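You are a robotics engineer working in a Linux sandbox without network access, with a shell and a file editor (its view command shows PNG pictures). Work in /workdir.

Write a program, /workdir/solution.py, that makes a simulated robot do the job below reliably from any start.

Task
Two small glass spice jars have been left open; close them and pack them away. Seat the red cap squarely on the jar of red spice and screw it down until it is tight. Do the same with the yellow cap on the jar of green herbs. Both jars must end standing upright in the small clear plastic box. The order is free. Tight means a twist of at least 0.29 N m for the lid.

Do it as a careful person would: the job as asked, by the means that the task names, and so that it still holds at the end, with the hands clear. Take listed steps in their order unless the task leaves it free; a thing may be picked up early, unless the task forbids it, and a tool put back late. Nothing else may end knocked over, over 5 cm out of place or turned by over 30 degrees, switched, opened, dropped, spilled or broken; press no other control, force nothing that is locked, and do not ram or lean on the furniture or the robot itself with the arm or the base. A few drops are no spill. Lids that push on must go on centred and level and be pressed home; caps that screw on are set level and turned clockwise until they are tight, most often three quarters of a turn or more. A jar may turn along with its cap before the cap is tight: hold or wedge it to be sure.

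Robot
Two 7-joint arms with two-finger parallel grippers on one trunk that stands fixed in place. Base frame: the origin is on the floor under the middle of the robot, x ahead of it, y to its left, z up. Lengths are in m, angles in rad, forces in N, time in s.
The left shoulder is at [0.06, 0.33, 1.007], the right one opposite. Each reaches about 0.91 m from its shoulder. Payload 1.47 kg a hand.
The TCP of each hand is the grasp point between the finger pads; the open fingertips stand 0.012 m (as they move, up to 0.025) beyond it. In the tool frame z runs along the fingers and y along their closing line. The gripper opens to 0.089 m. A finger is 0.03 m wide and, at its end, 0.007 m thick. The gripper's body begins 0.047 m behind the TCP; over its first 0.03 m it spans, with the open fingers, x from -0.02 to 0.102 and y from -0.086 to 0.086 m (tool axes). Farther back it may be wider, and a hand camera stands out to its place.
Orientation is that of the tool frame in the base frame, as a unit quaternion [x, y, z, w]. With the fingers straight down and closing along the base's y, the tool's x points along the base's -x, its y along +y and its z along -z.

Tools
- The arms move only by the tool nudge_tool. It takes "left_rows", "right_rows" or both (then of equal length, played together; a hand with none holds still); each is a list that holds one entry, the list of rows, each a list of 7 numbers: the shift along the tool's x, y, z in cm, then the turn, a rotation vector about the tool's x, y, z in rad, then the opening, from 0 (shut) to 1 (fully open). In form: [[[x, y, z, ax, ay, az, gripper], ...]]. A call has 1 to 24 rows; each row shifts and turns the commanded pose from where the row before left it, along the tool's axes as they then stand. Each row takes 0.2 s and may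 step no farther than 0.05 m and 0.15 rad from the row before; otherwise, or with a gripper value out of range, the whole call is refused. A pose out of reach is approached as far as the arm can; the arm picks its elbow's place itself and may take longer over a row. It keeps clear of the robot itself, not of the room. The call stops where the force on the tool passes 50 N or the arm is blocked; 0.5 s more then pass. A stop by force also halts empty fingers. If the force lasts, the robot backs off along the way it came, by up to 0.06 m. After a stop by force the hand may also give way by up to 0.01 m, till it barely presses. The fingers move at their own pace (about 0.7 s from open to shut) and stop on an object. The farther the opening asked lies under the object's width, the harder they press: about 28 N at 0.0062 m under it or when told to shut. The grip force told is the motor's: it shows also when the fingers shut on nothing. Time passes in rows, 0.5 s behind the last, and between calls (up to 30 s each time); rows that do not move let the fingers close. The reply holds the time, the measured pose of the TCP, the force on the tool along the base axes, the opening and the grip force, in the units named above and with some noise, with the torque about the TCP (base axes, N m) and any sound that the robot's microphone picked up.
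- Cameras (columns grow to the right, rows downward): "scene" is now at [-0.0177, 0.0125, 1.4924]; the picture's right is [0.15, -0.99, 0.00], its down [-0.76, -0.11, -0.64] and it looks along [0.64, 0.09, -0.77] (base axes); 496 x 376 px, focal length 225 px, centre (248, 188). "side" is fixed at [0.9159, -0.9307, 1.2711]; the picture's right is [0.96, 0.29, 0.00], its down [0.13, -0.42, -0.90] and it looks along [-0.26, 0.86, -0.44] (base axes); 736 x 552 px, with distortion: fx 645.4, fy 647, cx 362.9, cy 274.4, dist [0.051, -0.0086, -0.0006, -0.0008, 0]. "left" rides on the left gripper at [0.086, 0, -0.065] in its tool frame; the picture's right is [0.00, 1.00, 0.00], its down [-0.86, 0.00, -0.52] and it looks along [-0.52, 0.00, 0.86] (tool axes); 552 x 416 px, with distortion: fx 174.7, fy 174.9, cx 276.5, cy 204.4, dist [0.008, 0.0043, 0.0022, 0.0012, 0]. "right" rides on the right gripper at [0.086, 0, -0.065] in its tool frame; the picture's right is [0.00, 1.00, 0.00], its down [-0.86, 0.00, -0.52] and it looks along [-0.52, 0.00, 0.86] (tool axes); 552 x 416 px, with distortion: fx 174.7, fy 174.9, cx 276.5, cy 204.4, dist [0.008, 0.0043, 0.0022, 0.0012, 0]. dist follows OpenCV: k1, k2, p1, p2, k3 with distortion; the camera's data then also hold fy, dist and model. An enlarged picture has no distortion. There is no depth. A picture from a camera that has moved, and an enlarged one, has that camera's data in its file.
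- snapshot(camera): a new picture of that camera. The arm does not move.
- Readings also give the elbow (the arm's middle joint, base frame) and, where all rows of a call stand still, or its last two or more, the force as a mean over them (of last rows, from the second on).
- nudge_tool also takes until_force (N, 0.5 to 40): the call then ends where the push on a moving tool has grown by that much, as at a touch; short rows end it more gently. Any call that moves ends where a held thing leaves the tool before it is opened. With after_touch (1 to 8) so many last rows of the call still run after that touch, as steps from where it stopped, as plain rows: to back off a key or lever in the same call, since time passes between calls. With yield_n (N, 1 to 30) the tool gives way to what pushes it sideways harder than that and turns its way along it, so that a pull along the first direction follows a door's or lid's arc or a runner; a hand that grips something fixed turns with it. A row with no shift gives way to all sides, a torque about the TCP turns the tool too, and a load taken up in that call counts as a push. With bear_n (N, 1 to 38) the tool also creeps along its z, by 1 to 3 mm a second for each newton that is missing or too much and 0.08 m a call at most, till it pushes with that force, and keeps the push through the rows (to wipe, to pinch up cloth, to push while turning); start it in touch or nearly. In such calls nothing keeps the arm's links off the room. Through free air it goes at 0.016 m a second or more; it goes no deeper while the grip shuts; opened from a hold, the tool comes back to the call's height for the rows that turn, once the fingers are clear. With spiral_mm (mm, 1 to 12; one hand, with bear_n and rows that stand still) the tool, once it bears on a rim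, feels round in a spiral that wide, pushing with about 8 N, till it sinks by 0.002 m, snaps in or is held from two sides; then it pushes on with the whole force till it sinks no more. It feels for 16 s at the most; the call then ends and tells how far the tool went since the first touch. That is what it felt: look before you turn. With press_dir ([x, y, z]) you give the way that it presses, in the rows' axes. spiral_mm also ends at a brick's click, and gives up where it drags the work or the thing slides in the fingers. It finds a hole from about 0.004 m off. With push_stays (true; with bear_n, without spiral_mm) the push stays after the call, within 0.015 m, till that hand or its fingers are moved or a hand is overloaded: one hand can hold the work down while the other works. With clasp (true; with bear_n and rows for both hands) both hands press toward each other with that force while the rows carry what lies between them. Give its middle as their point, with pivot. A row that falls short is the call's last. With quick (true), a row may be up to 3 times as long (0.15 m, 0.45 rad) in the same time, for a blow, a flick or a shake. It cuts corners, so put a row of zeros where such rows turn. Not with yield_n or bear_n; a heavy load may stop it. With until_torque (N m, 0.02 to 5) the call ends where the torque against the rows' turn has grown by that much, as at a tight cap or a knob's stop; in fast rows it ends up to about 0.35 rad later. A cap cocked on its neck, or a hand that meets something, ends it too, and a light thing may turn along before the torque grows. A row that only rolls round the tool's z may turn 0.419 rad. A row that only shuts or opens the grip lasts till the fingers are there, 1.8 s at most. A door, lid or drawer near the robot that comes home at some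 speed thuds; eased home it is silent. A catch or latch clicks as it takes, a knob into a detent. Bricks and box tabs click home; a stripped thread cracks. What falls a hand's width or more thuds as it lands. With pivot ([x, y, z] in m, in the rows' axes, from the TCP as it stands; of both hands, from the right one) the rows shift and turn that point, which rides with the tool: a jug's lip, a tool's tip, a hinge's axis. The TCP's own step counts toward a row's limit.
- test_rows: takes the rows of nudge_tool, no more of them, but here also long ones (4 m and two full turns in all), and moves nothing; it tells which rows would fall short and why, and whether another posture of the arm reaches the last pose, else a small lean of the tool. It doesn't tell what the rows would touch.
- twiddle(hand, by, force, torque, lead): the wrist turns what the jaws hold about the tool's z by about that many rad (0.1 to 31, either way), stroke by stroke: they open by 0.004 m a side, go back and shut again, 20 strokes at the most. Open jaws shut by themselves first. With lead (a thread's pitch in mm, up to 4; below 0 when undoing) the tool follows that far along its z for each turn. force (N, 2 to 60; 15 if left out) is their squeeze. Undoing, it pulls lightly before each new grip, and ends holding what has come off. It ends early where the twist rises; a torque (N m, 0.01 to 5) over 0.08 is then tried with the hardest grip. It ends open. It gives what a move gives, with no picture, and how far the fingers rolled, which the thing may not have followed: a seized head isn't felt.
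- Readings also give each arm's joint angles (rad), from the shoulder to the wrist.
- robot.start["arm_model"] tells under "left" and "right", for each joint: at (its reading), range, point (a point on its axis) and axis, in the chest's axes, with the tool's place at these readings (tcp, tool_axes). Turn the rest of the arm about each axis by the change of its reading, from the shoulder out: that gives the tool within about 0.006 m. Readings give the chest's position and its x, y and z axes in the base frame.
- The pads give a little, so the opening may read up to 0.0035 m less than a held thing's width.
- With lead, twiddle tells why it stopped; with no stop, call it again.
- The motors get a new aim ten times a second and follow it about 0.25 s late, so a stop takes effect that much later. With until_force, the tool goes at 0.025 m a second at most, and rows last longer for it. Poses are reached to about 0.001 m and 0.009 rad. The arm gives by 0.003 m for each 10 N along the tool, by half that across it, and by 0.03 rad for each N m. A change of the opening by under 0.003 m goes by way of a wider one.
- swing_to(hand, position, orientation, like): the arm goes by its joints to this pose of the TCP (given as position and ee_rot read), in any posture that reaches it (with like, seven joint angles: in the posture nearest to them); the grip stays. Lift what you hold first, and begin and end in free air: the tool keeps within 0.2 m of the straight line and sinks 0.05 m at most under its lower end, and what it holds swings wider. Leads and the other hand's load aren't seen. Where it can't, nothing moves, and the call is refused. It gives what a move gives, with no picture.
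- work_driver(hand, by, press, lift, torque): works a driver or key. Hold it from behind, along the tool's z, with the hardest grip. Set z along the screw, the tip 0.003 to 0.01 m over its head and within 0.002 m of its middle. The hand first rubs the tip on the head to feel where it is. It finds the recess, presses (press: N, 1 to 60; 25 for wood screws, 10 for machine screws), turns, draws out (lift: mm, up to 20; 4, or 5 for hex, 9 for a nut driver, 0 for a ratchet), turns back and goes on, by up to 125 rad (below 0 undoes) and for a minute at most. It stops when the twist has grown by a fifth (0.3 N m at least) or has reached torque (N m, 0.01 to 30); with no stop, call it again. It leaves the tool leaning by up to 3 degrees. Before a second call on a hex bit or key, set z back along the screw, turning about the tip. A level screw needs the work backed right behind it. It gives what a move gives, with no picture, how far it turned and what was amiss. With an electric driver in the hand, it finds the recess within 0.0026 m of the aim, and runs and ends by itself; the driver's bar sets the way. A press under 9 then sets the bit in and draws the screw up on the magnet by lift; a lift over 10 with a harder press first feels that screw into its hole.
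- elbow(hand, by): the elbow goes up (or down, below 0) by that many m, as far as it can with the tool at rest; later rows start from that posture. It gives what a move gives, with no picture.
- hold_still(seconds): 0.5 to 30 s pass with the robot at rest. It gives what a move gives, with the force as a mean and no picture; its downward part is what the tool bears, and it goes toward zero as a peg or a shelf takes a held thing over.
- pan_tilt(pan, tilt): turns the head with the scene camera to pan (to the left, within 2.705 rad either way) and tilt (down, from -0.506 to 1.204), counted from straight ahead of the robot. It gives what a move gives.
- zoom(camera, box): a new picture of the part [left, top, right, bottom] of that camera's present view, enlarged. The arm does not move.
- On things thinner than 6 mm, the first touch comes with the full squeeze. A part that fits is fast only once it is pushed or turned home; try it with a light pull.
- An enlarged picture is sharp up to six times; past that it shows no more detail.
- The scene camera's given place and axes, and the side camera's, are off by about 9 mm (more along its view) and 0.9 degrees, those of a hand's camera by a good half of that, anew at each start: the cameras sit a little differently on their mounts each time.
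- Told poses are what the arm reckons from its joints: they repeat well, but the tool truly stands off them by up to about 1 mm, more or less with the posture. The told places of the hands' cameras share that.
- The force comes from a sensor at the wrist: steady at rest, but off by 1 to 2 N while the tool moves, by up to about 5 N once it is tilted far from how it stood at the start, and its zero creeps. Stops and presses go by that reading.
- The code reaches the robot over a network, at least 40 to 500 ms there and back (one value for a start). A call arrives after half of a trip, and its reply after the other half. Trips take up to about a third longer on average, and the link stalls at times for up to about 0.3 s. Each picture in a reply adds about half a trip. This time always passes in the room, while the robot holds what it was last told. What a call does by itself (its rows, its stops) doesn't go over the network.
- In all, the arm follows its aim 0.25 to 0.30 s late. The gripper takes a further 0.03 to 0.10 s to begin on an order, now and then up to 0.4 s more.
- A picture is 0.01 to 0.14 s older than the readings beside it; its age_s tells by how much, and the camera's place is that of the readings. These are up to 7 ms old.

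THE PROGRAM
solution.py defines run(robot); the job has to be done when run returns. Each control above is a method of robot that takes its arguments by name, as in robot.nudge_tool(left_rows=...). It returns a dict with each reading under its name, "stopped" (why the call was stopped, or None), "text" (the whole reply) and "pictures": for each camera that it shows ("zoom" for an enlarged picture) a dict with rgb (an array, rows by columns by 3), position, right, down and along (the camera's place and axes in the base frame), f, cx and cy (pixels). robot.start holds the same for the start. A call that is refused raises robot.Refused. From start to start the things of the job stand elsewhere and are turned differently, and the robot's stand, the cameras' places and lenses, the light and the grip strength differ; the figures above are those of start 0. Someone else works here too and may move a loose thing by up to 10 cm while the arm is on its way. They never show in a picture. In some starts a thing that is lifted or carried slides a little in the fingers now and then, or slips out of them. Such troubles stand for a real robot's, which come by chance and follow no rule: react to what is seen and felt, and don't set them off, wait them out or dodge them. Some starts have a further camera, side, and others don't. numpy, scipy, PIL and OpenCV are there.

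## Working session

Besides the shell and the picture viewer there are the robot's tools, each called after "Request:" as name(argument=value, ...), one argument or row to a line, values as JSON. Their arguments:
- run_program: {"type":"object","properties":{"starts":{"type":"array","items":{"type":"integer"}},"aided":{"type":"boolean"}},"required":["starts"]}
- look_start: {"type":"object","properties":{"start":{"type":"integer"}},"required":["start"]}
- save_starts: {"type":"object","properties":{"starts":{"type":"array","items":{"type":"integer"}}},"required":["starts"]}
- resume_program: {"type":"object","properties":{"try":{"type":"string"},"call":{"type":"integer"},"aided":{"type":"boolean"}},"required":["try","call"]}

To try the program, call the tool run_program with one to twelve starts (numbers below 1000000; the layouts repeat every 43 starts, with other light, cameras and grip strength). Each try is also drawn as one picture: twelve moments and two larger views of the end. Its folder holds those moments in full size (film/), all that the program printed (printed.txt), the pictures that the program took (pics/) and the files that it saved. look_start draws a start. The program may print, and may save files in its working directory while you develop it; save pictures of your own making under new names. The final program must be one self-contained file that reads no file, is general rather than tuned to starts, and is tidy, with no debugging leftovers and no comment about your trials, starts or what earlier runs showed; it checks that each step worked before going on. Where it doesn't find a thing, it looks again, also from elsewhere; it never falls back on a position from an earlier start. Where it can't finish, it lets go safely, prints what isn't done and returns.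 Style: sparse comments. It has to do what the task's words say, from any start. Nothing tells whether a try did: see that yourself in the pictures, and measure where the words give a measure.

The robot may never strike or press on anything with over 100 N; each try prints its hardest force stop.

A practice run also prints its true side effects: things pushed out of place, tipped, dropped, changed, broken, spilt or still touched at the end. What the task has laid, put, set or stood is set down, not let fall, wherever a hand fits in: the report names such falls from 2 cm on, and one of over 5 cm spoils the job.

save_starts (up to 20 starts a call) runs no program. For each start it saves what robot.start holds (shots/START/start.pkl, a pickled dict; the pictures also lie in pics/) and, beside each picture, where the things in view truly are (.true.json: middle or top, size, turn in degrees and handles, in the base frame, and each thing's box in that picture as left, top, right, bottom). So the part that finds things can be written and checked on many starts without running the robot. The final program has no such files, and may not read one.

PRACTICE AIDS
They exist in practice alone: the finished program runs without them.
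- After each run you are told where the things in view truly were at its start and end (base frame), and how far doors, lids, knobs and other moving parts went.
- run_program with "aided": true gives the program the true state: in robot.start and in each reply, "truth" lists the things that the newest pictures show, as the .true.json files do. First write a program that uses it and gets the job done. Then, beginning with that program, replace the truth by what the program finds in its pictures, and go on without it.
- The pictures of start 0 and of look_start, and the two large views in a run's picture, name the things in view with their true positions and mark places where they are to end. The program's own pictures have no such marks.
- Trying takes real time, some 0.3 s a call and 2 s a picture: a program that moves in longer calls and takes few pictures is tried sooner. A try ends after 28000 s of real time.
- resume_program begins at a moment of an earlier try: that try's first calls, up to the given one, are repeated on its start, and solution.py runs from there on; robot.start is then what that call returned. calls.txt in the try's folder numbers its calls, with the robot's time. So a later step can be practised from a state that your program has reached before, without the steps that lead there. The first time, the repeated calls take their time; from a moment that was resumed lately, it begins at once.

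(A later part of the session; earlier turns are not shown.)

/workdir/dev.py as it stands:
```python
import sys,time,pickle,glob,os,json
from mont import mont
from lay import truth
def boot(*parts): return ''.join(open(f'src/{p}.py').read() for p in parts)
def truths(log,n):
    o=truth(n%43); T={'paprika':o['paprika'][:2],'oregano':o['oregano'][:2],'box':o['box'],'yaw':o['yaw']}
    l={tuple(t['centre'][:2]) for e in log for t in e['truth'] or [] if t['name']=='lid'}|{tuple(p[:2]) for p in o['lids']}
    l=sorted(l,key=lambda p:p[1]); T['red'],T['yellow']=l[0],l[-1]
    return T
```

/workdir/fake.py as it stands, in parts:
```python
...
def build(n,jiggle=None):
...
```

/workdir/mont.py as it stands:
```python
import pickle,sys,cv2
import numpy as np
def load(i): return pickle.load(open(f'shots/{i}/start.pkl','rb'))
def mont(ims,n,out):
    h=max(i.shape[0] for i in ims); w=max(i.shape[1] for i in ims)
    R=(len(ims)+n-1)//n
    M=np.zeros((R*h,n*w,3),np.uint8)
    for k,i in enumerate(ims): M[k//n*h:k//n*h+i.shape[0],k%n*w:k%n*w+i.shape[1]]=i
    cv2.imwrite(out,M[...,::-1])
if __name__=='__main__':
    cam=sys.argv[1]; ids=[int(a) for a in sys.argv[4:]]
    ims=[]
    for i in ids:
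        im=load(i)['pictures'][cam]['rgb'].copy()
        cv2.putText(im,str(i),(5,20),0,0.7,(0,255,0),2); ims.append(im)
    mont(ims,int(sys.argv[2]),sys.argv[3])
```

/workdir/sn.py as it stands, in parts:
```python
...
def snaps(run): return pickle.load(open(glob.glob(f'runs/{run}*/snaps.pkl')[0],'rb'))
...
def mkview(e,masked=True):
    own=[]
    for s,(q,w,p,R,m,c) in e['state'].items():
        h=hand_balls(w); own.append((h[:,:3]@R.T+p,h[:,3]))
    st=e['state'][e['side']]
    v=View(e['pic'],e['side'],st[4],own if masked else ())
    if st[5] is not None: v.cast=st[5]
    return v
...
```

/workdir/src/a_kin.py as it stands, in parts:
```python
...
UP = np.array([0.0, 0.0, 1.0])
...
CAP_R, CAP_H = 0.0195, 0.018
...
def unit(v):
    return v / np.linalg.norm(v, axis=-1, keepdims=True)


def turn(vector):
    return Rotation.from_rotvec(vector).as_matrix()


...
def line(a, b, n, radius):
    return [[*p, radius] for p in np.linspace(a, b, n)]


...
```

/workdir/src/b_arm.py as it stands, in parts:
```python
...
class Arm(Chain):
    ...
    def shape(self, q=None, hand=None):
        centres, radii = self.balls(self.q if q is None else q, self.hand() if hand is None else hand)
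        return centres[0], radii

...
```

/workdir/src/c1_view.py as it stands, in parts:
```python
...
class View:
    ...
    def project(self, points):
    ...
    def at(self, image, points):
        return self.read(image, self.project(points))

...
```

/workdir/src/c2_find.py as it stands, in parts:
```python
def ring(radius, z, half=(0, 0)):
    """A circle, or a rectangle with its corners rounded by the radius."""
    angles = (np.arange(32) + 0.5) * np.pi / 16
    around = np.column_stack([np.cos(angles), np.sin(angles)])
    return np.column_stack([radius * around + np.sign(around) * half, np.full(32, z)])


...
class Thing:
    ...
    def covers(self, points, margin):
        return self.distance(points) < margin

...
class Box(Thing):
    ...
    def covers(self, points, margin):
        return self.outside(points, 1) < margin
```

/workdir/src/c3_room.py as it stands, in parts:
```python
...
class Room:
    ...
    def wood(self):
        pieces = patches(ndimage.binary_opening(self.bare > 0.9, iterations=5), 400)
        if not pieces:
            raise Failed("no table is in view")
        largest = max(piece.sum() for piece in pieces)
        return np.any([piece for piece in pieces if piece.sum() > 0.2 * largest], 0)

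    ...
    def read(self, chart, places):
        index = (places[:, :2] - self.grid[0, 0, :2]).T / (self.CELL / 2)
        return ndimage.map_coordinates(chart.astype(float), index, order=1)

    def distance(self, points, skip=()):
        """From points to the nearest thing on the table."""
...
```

View /workdir/v/a.png

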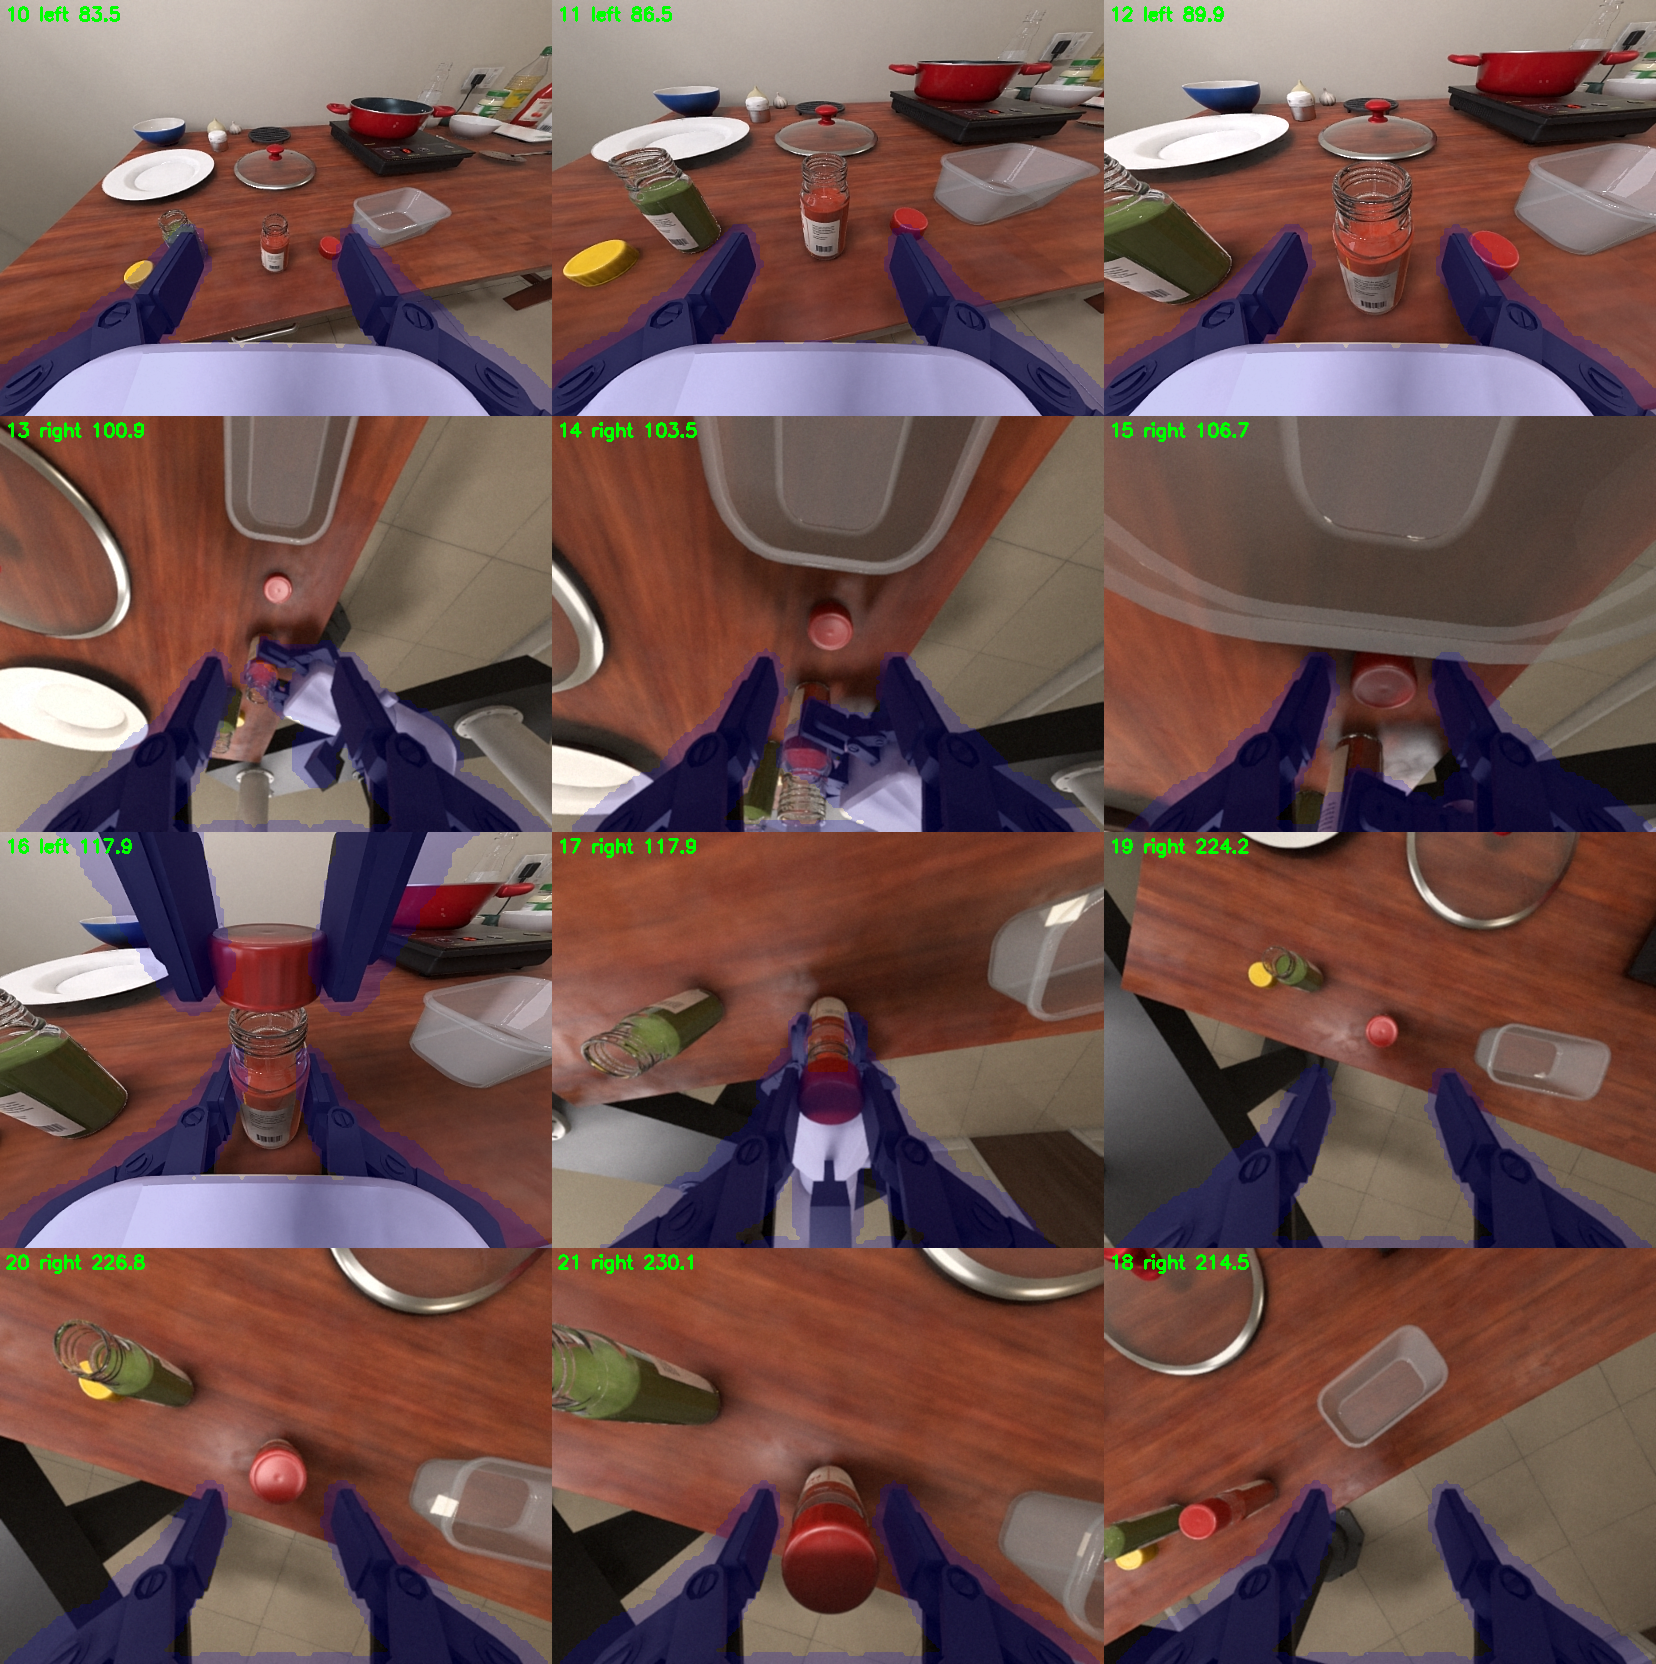

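```bash
cd /workdir && cat > lay2.py <<'E'
from fake import *
ims=[]
for n in map(int,sys.argv[2:]):
    j=None if sys.argv[1]=='-' else int(sys.argv[1])
    job=build(n,j); r=job.room
    S=330
    def px(p): return (int((0.75-p[1])*S),int((1.15-p[0])*S))
    im=np.full((int(1.3*S),int(1.6*S),3),30,np.uint8)
    g=np.stack(np.meshgrid(1.15-np.arange(im.shape[0])/S,0.75-np.arange(im.shape[1])/S,[0.775],indexing='ij'),-1)[:,:,0]
    im[r.read(r.edge,g.reshape(-1,3)).reshape(g.shape[:2])>0]=(130,90,60)
    im[r.distance(g,r.things)<0.003]=(150,150,150)
    for t,c in zip(r.things,[(255,120,0),(0,200,0),(255,0,0),(255,255,0),(200,220,255)]): im[t.covers(g,0.0001)]=c
    for a in job.arms: cv2.circle(im,px(a.shoulder),8,(255,255,255),-1); cv2.circle(im,px(a.shoulder),int(0.71*S),(255,255,255),1)
    cv2.putText(im,str(n),(5,25),0,0.8,(0,255,0),2); ims.append(im)
mont(ims,3,'v/a.png')
E
python3 lay2.py - 4 10 20 25 29 39 1 3 5 0 32 33
```

```text
(no output)
```

View /workdir/v/a.png

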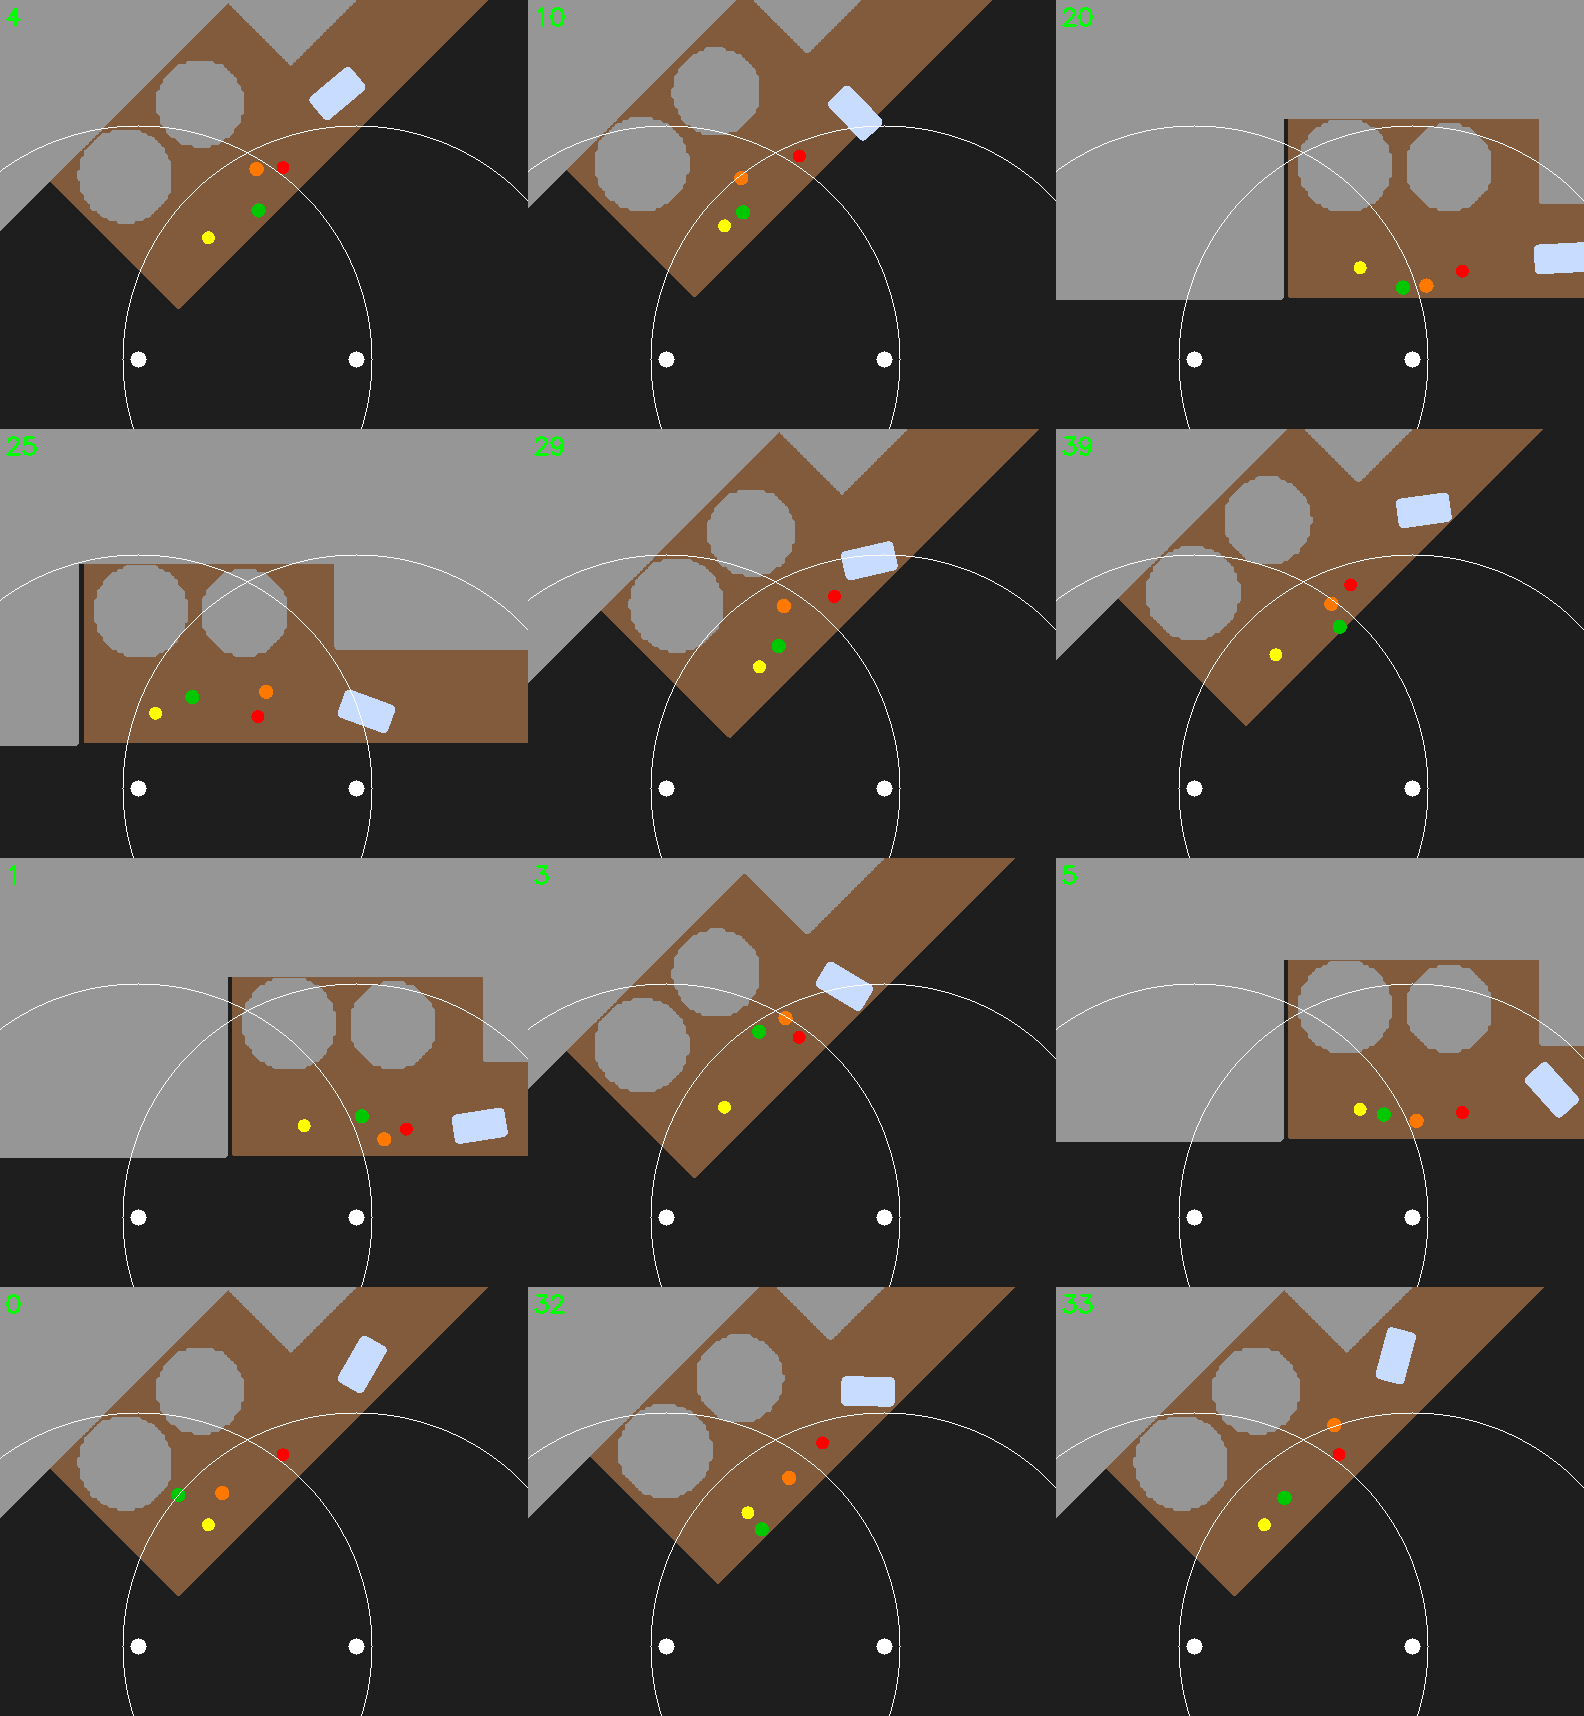

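```bash
cd /workdir && tail -12 runs/014_start1/log.txt | cut -c1-400; tail -4 runs/014_start1/calls.txt | cut -c1-500; echo; tail -14 runs/014_start27/log.txt | cut -c1-300; tail -4 runs/014_start27/calls.txt | cut -c1-500; python3 -c "
import pickle
s=pickle.load(open('shots/0/start.pkl','rb'));print(s['arm_model']['left']['range'])"
```

```text
Traceback (most recent call last):
  File "solution.py", line 265, in swing
    reply = self.link.call("swing_to", hand=self.side, position=p[0].tolist(),
  File "solution.py", line 1278, in call
    r = _call(self, name, **k)
  File "solution.py", line 168, in call
    raise Failed(f"{name} was refused: {why}")
<run_path>.Failed: swing_to was refused: it found no way there; nothing moved

[   87 #39] cpu 26
35 72.0 s swing_to
36 82.4 s nudge_tool
37 84.4 s swing_to
38 87.2 s swing_to

[  230 #143] set_down z 80.9 force [0.  0.6 0.3] 
[  235 #147] confirm jar of spice False fit 0.00 err [-0.2 -0.5 -1.5] tilt 0/0 
[  238 #148] ABORT Traceback (most recent call last):
  File "solution.py", line 886, in park
    self.planner.travel(arm, self.planner.plans(arm, paths, [(arm.hand(), ())]))
    ~~~~~~~~~~~~~~~~~~~^^^^^^^^^^^^^^^^^^^^^^^^^^^^^^^^^^^^^^^^^^^^^^^^^^^^^^^^^
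  File "solution.py", line 853, in travel
    arm.swing(q)
    ~~~~~~~~~^^^
  File "solution.py", line 268, in swing
    raise Failed(f"the {self.side} arm did not get there: {reply['stopped'] or 'other posture'}")
<run_path>.Failed: the right arm did not get there: other posture

[  238 #148] cpu 29
145 232.4 s nudge_tool
146 235.1 s nudge_tool
147 235.2 s snapshot
148 237.5 s swing_to
[[-3.05433, 3.05433], [-2.02458, 2.05949], [-3.05433, 3.05433], [-0.05236, 3.15905], [-3.05433, 3.05433], [-1.65806, 3.10669], [-3.05433, 3.05433]]
```

```bash
cd /workdir && cp -r src src_v1 && cat > t13.py <<'E'
"""colour statistics of cap / wood / spice pixels in close-ups"""
from sn import *
np.set_printoptions(precision=2,suppress=True,linewidth=200)
import matplotlib; matplotlib.use('Agg'); import matplotlib.pyplot as plt
D={k:[] for k in ('wood','spice','redtop','redside','yellow')}
for run in ('013_start6','014_start0','014_start27','014_start36'):
    for e in snaps(run):
        v=mkview(e)
        if e['state'][e['side']][5] is None: continue
        rgb=cv2.GaussianBlur(v.rgb,(0,0),0.8)*np.exp([-v.cast[0],0,v.cast[1]]).astype(np.float32)/np.exp(v.wood[2])
        def add(k,pts):
            ok=v.at(v.open,pts)>0.9; D[k]+=list(v.at(rgb,pts)[ok])
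        lids=sorted([t for t in e['truth'] if t['name']=='lid'],key=lambda t:t['centre'][1])
        for t in e['truth']:
            if 'centre' not in t: continue
            c=np.array(t['centre']); 
            if np.linalg.norm(c-v.eye)>0.4: continue
            u=unit((v.eye-c)*[1,1,0]); down=unit(v.eye-c)[2]
            if t['name']=='lid':
                top=c+np.vstack([ring(0.014,0.009)[::3],ring(0.007,0.009)[::6]]); m=v.at(rgb,top).mean(0); k='yellow' if m[1]>1.4*m[2] and m[1]>0.62*m[0] else 'red'
                if down>0.3: add(k+'top'*(k=='red'),top)
                if down<0.8: add(k+'side'*(k=='red'),np.array([c+turn(a*UP)@u*CAP_R for a in np.linspace(-1,1,9)]))
                add('wood',c*[1,1,0]+ring(0.035,0.76)[::2]) if c[2]<0.78 else None
            if t['name']=='paprika jar' and down<0.9: add('spice',np.array([c+0.012*UP+turn(a*UP)@u*0.02 for a in np.linspace(-1,1,15)]))
fig,ax=plt.subplots(1,3,figsize=(18,6))
for (k,a),c in zip(D.items(),['brown','orange','red','magenta','y']):
    R,G,B=np.array(a).T; hue=(G-B)/(R-np.minimum(B,G)+1e-3); sat=(R-np.minimum(G,B))/R
    ax[0].scatter(hue,sat,c=c,s=5); ax[1].scatter(hue,np.log(R),c=c,s=5); ax[2].scatter(np.log(R/G),np.log(G/B),c=c,s=5)
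for a in ax: a.grid()
ax[0].set_xlim(-.3,1); ax[1].set_xlim(-.3,1); ax[0].set_ylim(0,1); ax[2].set_xlim(0,2); ax[2].set_ylim(-.4,1)
plt.tight_layout(); plt.savefig('v/a.png',dpi=80)
E
python3 t13.py
```

```text
Traceback (most recent call last):
  File "/workdir/t13.py", line 4, in <module>
    import matplotlib; matplotlib.use('Agg'); import matplotlib.pyplot as plt
    ^^^^^^^^^^^^^^^^^
ModuleNotFoundError: No module named 'matplotlib'
```

View /workdir/v/a.png

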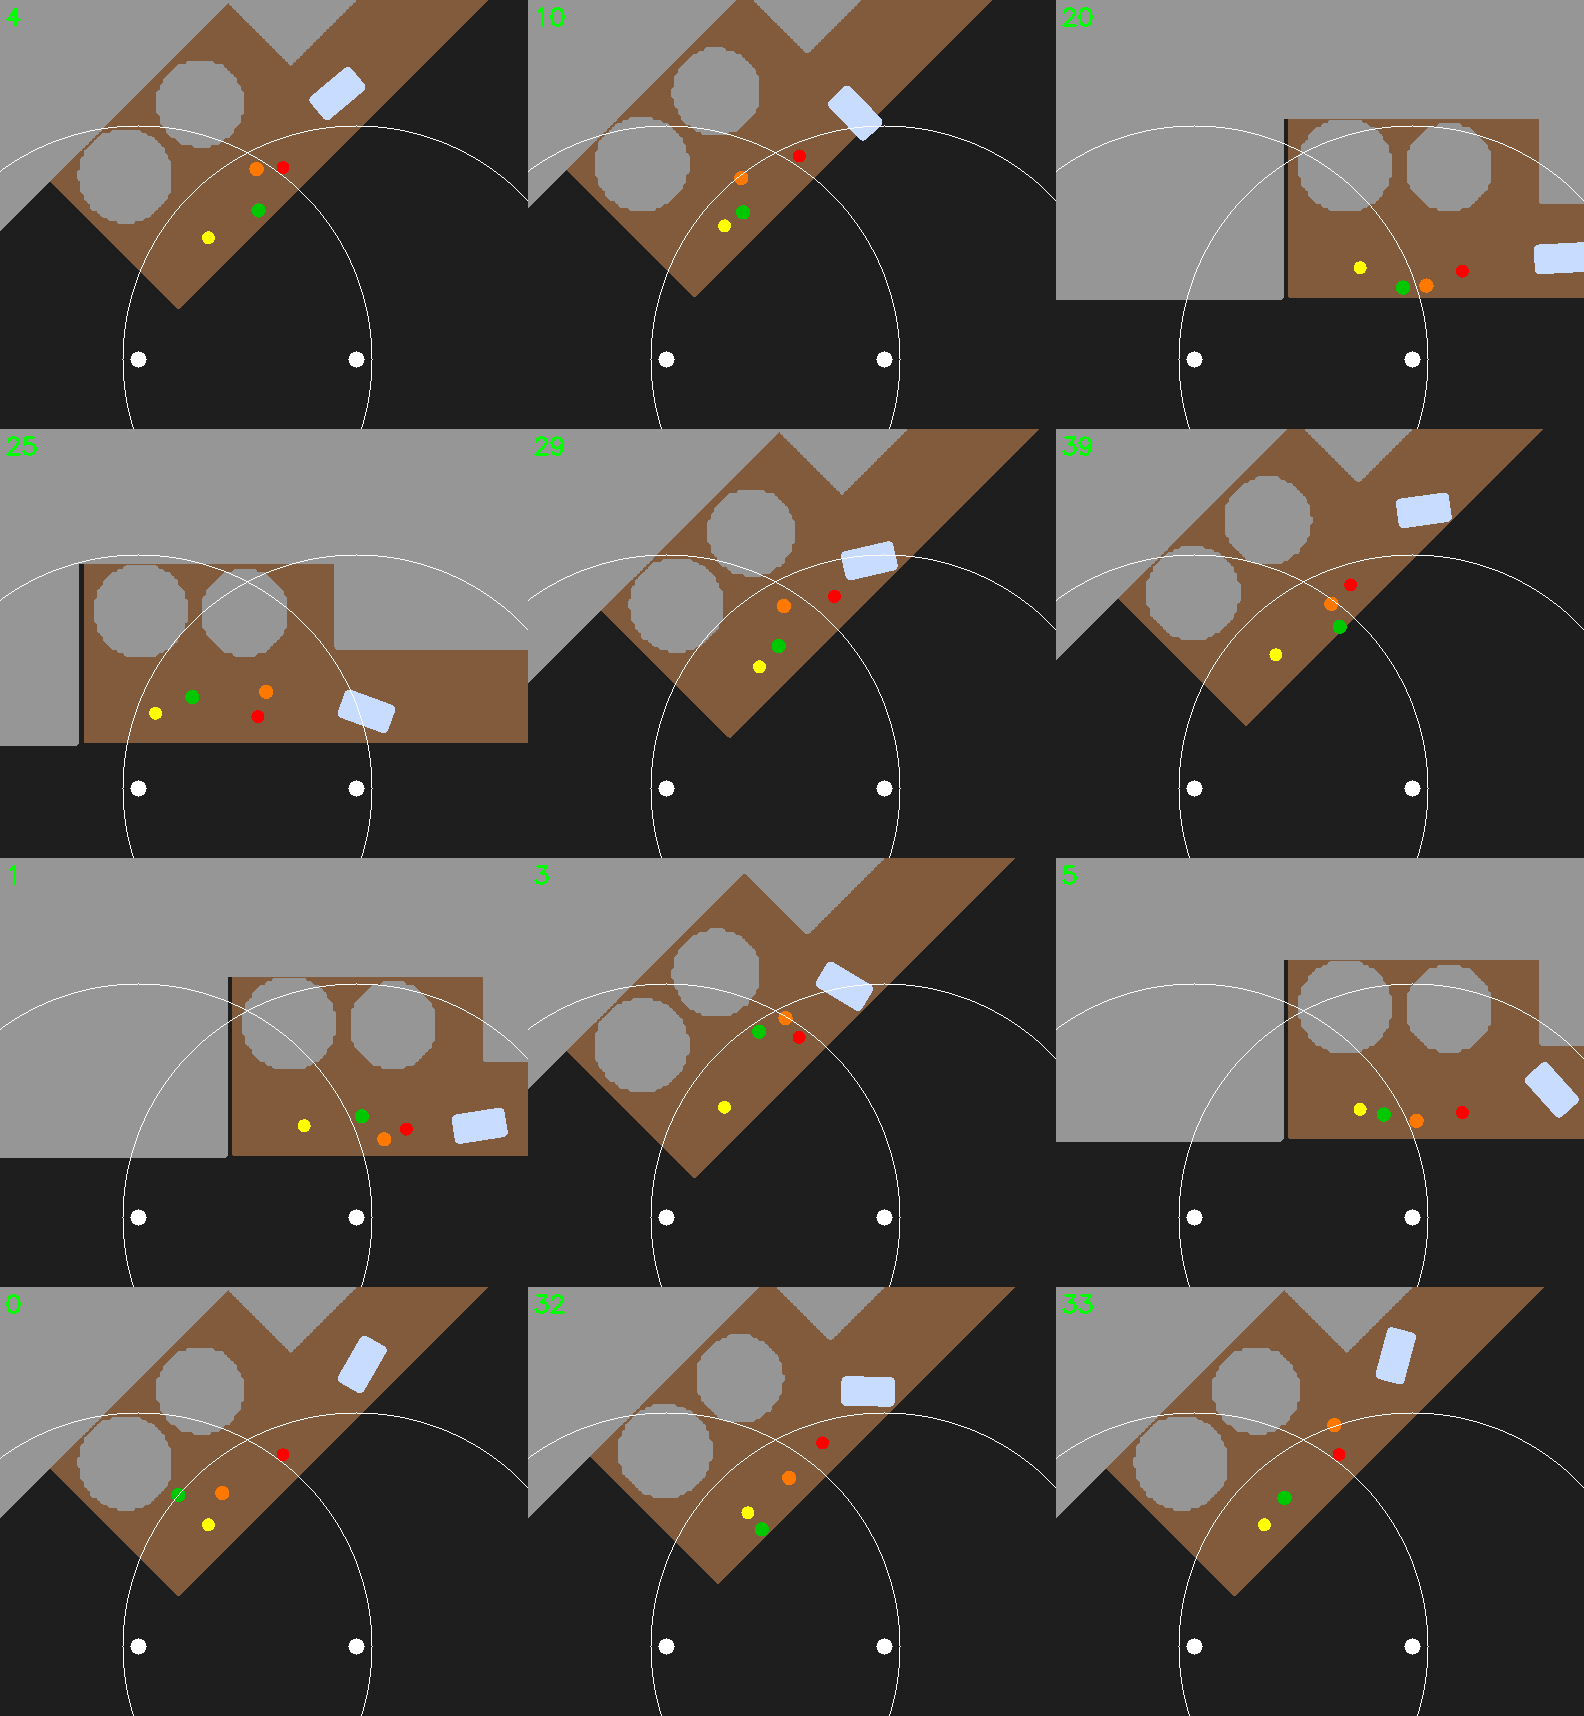

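```bash
cd /workdir && cat >> dev.py <<'E'
def scatter(sets,xr,yr,size=520):
    import numpy as np,cv2
    im=np.full((size,size,3),255,np.uint8)
    X=lambda x:int((x-xr[0])/(xr[1]-xr[0])*size); Y=lambda y:int((yr[1]-y)/(yr[1]-yr[0])*size)
    for r,ax in ((xr,0),(yr,1)):
        st=0.1 if r[1]-r[0]<1.6 else 0.2 if r[1]-r[0]<2.6 else 0.5
        for t in np.arange(np.ceil(r[0]/st)*st,r[1],st):
            if ax==0: cv2.line(im,(X(t),0),(X(t),size),(220,220,220)); cv2.putText(im,f'{t:.1f}',(X(t)-10,size-4),0,0.35,(0,0,0))
            else: cv2.line(im,(0,Y(t)),(size,Y(t)),(220,220,220)); cv2.putText(im,f'{t:.1f}',(2,Y(t)+3),0,0.35,(0,0,0))
    for x,y,c in sets:
        for a,b in zip(x,y):
            if np.isfinite(a+b) and abs(a)<99 and abs(b)<99: cv2.circle(im,(X(a),Y(b)),1,c,-1)
    return im
E
python3 - <<'E'
s=open('/workdir/t13.py').read()
s=s.replace("import matplotlib; matplotlib.use('Agg'); import matplotlib.pyplot as plt\n","")
s=s[:s.index('fig,ax')]+'''A=[[],[],[]]
for (k,a),c in zip(D.items(),[(0,0,0),(0,160,255),(255,0,0),(255,0,255),(180,180,0)]):
    R,G,B=np.array(a).T; hue=(G-B)/(R-np.minimum(B,G)+1e-3); sat=(R-np.minimum(G,B))/R
    A[0].append((hue,sat,c)); A[1].append((hue,np.log(R),c)); A[2].append((np.log(R/G),np.log(G/B),c))
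mont([scatter(A[0],(-.3,.9),(0,1)),scatter(A[1],(-.3,.9),(-2,1)),scatter(A[2],(0,2),(-.4,1))],3,'v/a.png')
'''
open('/workdir/t13.py','w').write(s)
E
python3 t13.py && echo ok
```

```text
ok
```

View /workdir/v/a.png

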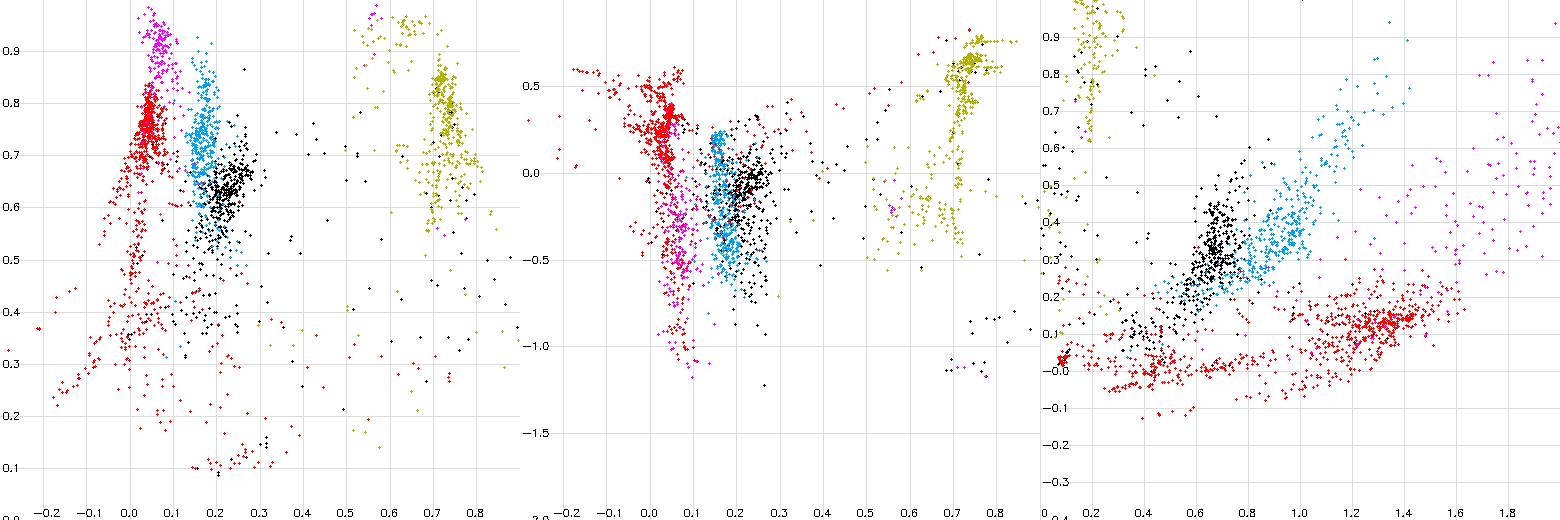

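```bash
cd /workdir && cat > t14.py <<'E'
from sn import *
ims=[]
for run,k in [('013_start6',11),('014_start0',11),('014_start27',11),('014_start36',11),('014_start36',26),('013_start6',12),('014_start0',12),('014_start27',12),('014_start36',12),('014_start36',27)]:
    e=snaps(run)[k]; v=mkview(e); t=[t for t in e['truth'] if t['name'].startswith('paprika' if 'spice' in e['tag'][1] else 'oregano')][0]
    c=np.array(t['centre']); u=v.project(c); h=60 if k%15==11 else 90; w=int(h*0.6); x0,y0=int(u[0]-w),int(u[1]-h*1.1); s=270/h
    im=cv2.resize(v.rgb[y0:y0+2*h,x0:x0+2*w].astype(np.uint8),None,fx=s,fy=s,interpolation=cv2.INTER_CUBIC)
    for r,z in ((0.0215,0.002),(0.0215,0.071),(0.0168,0.1),(0.0182,0.0805)):
        for x,y in (v.project(c+ring(r,z-0.05))-[x0,y0]+0.5)*s: cv2.circle(im,(int(x),int(y)),1,(0,255,255),-1)
    ims.append(im)
mont(ims,5,'v/a.png')
E
python3 t14.py
```

```text
(no output)
```

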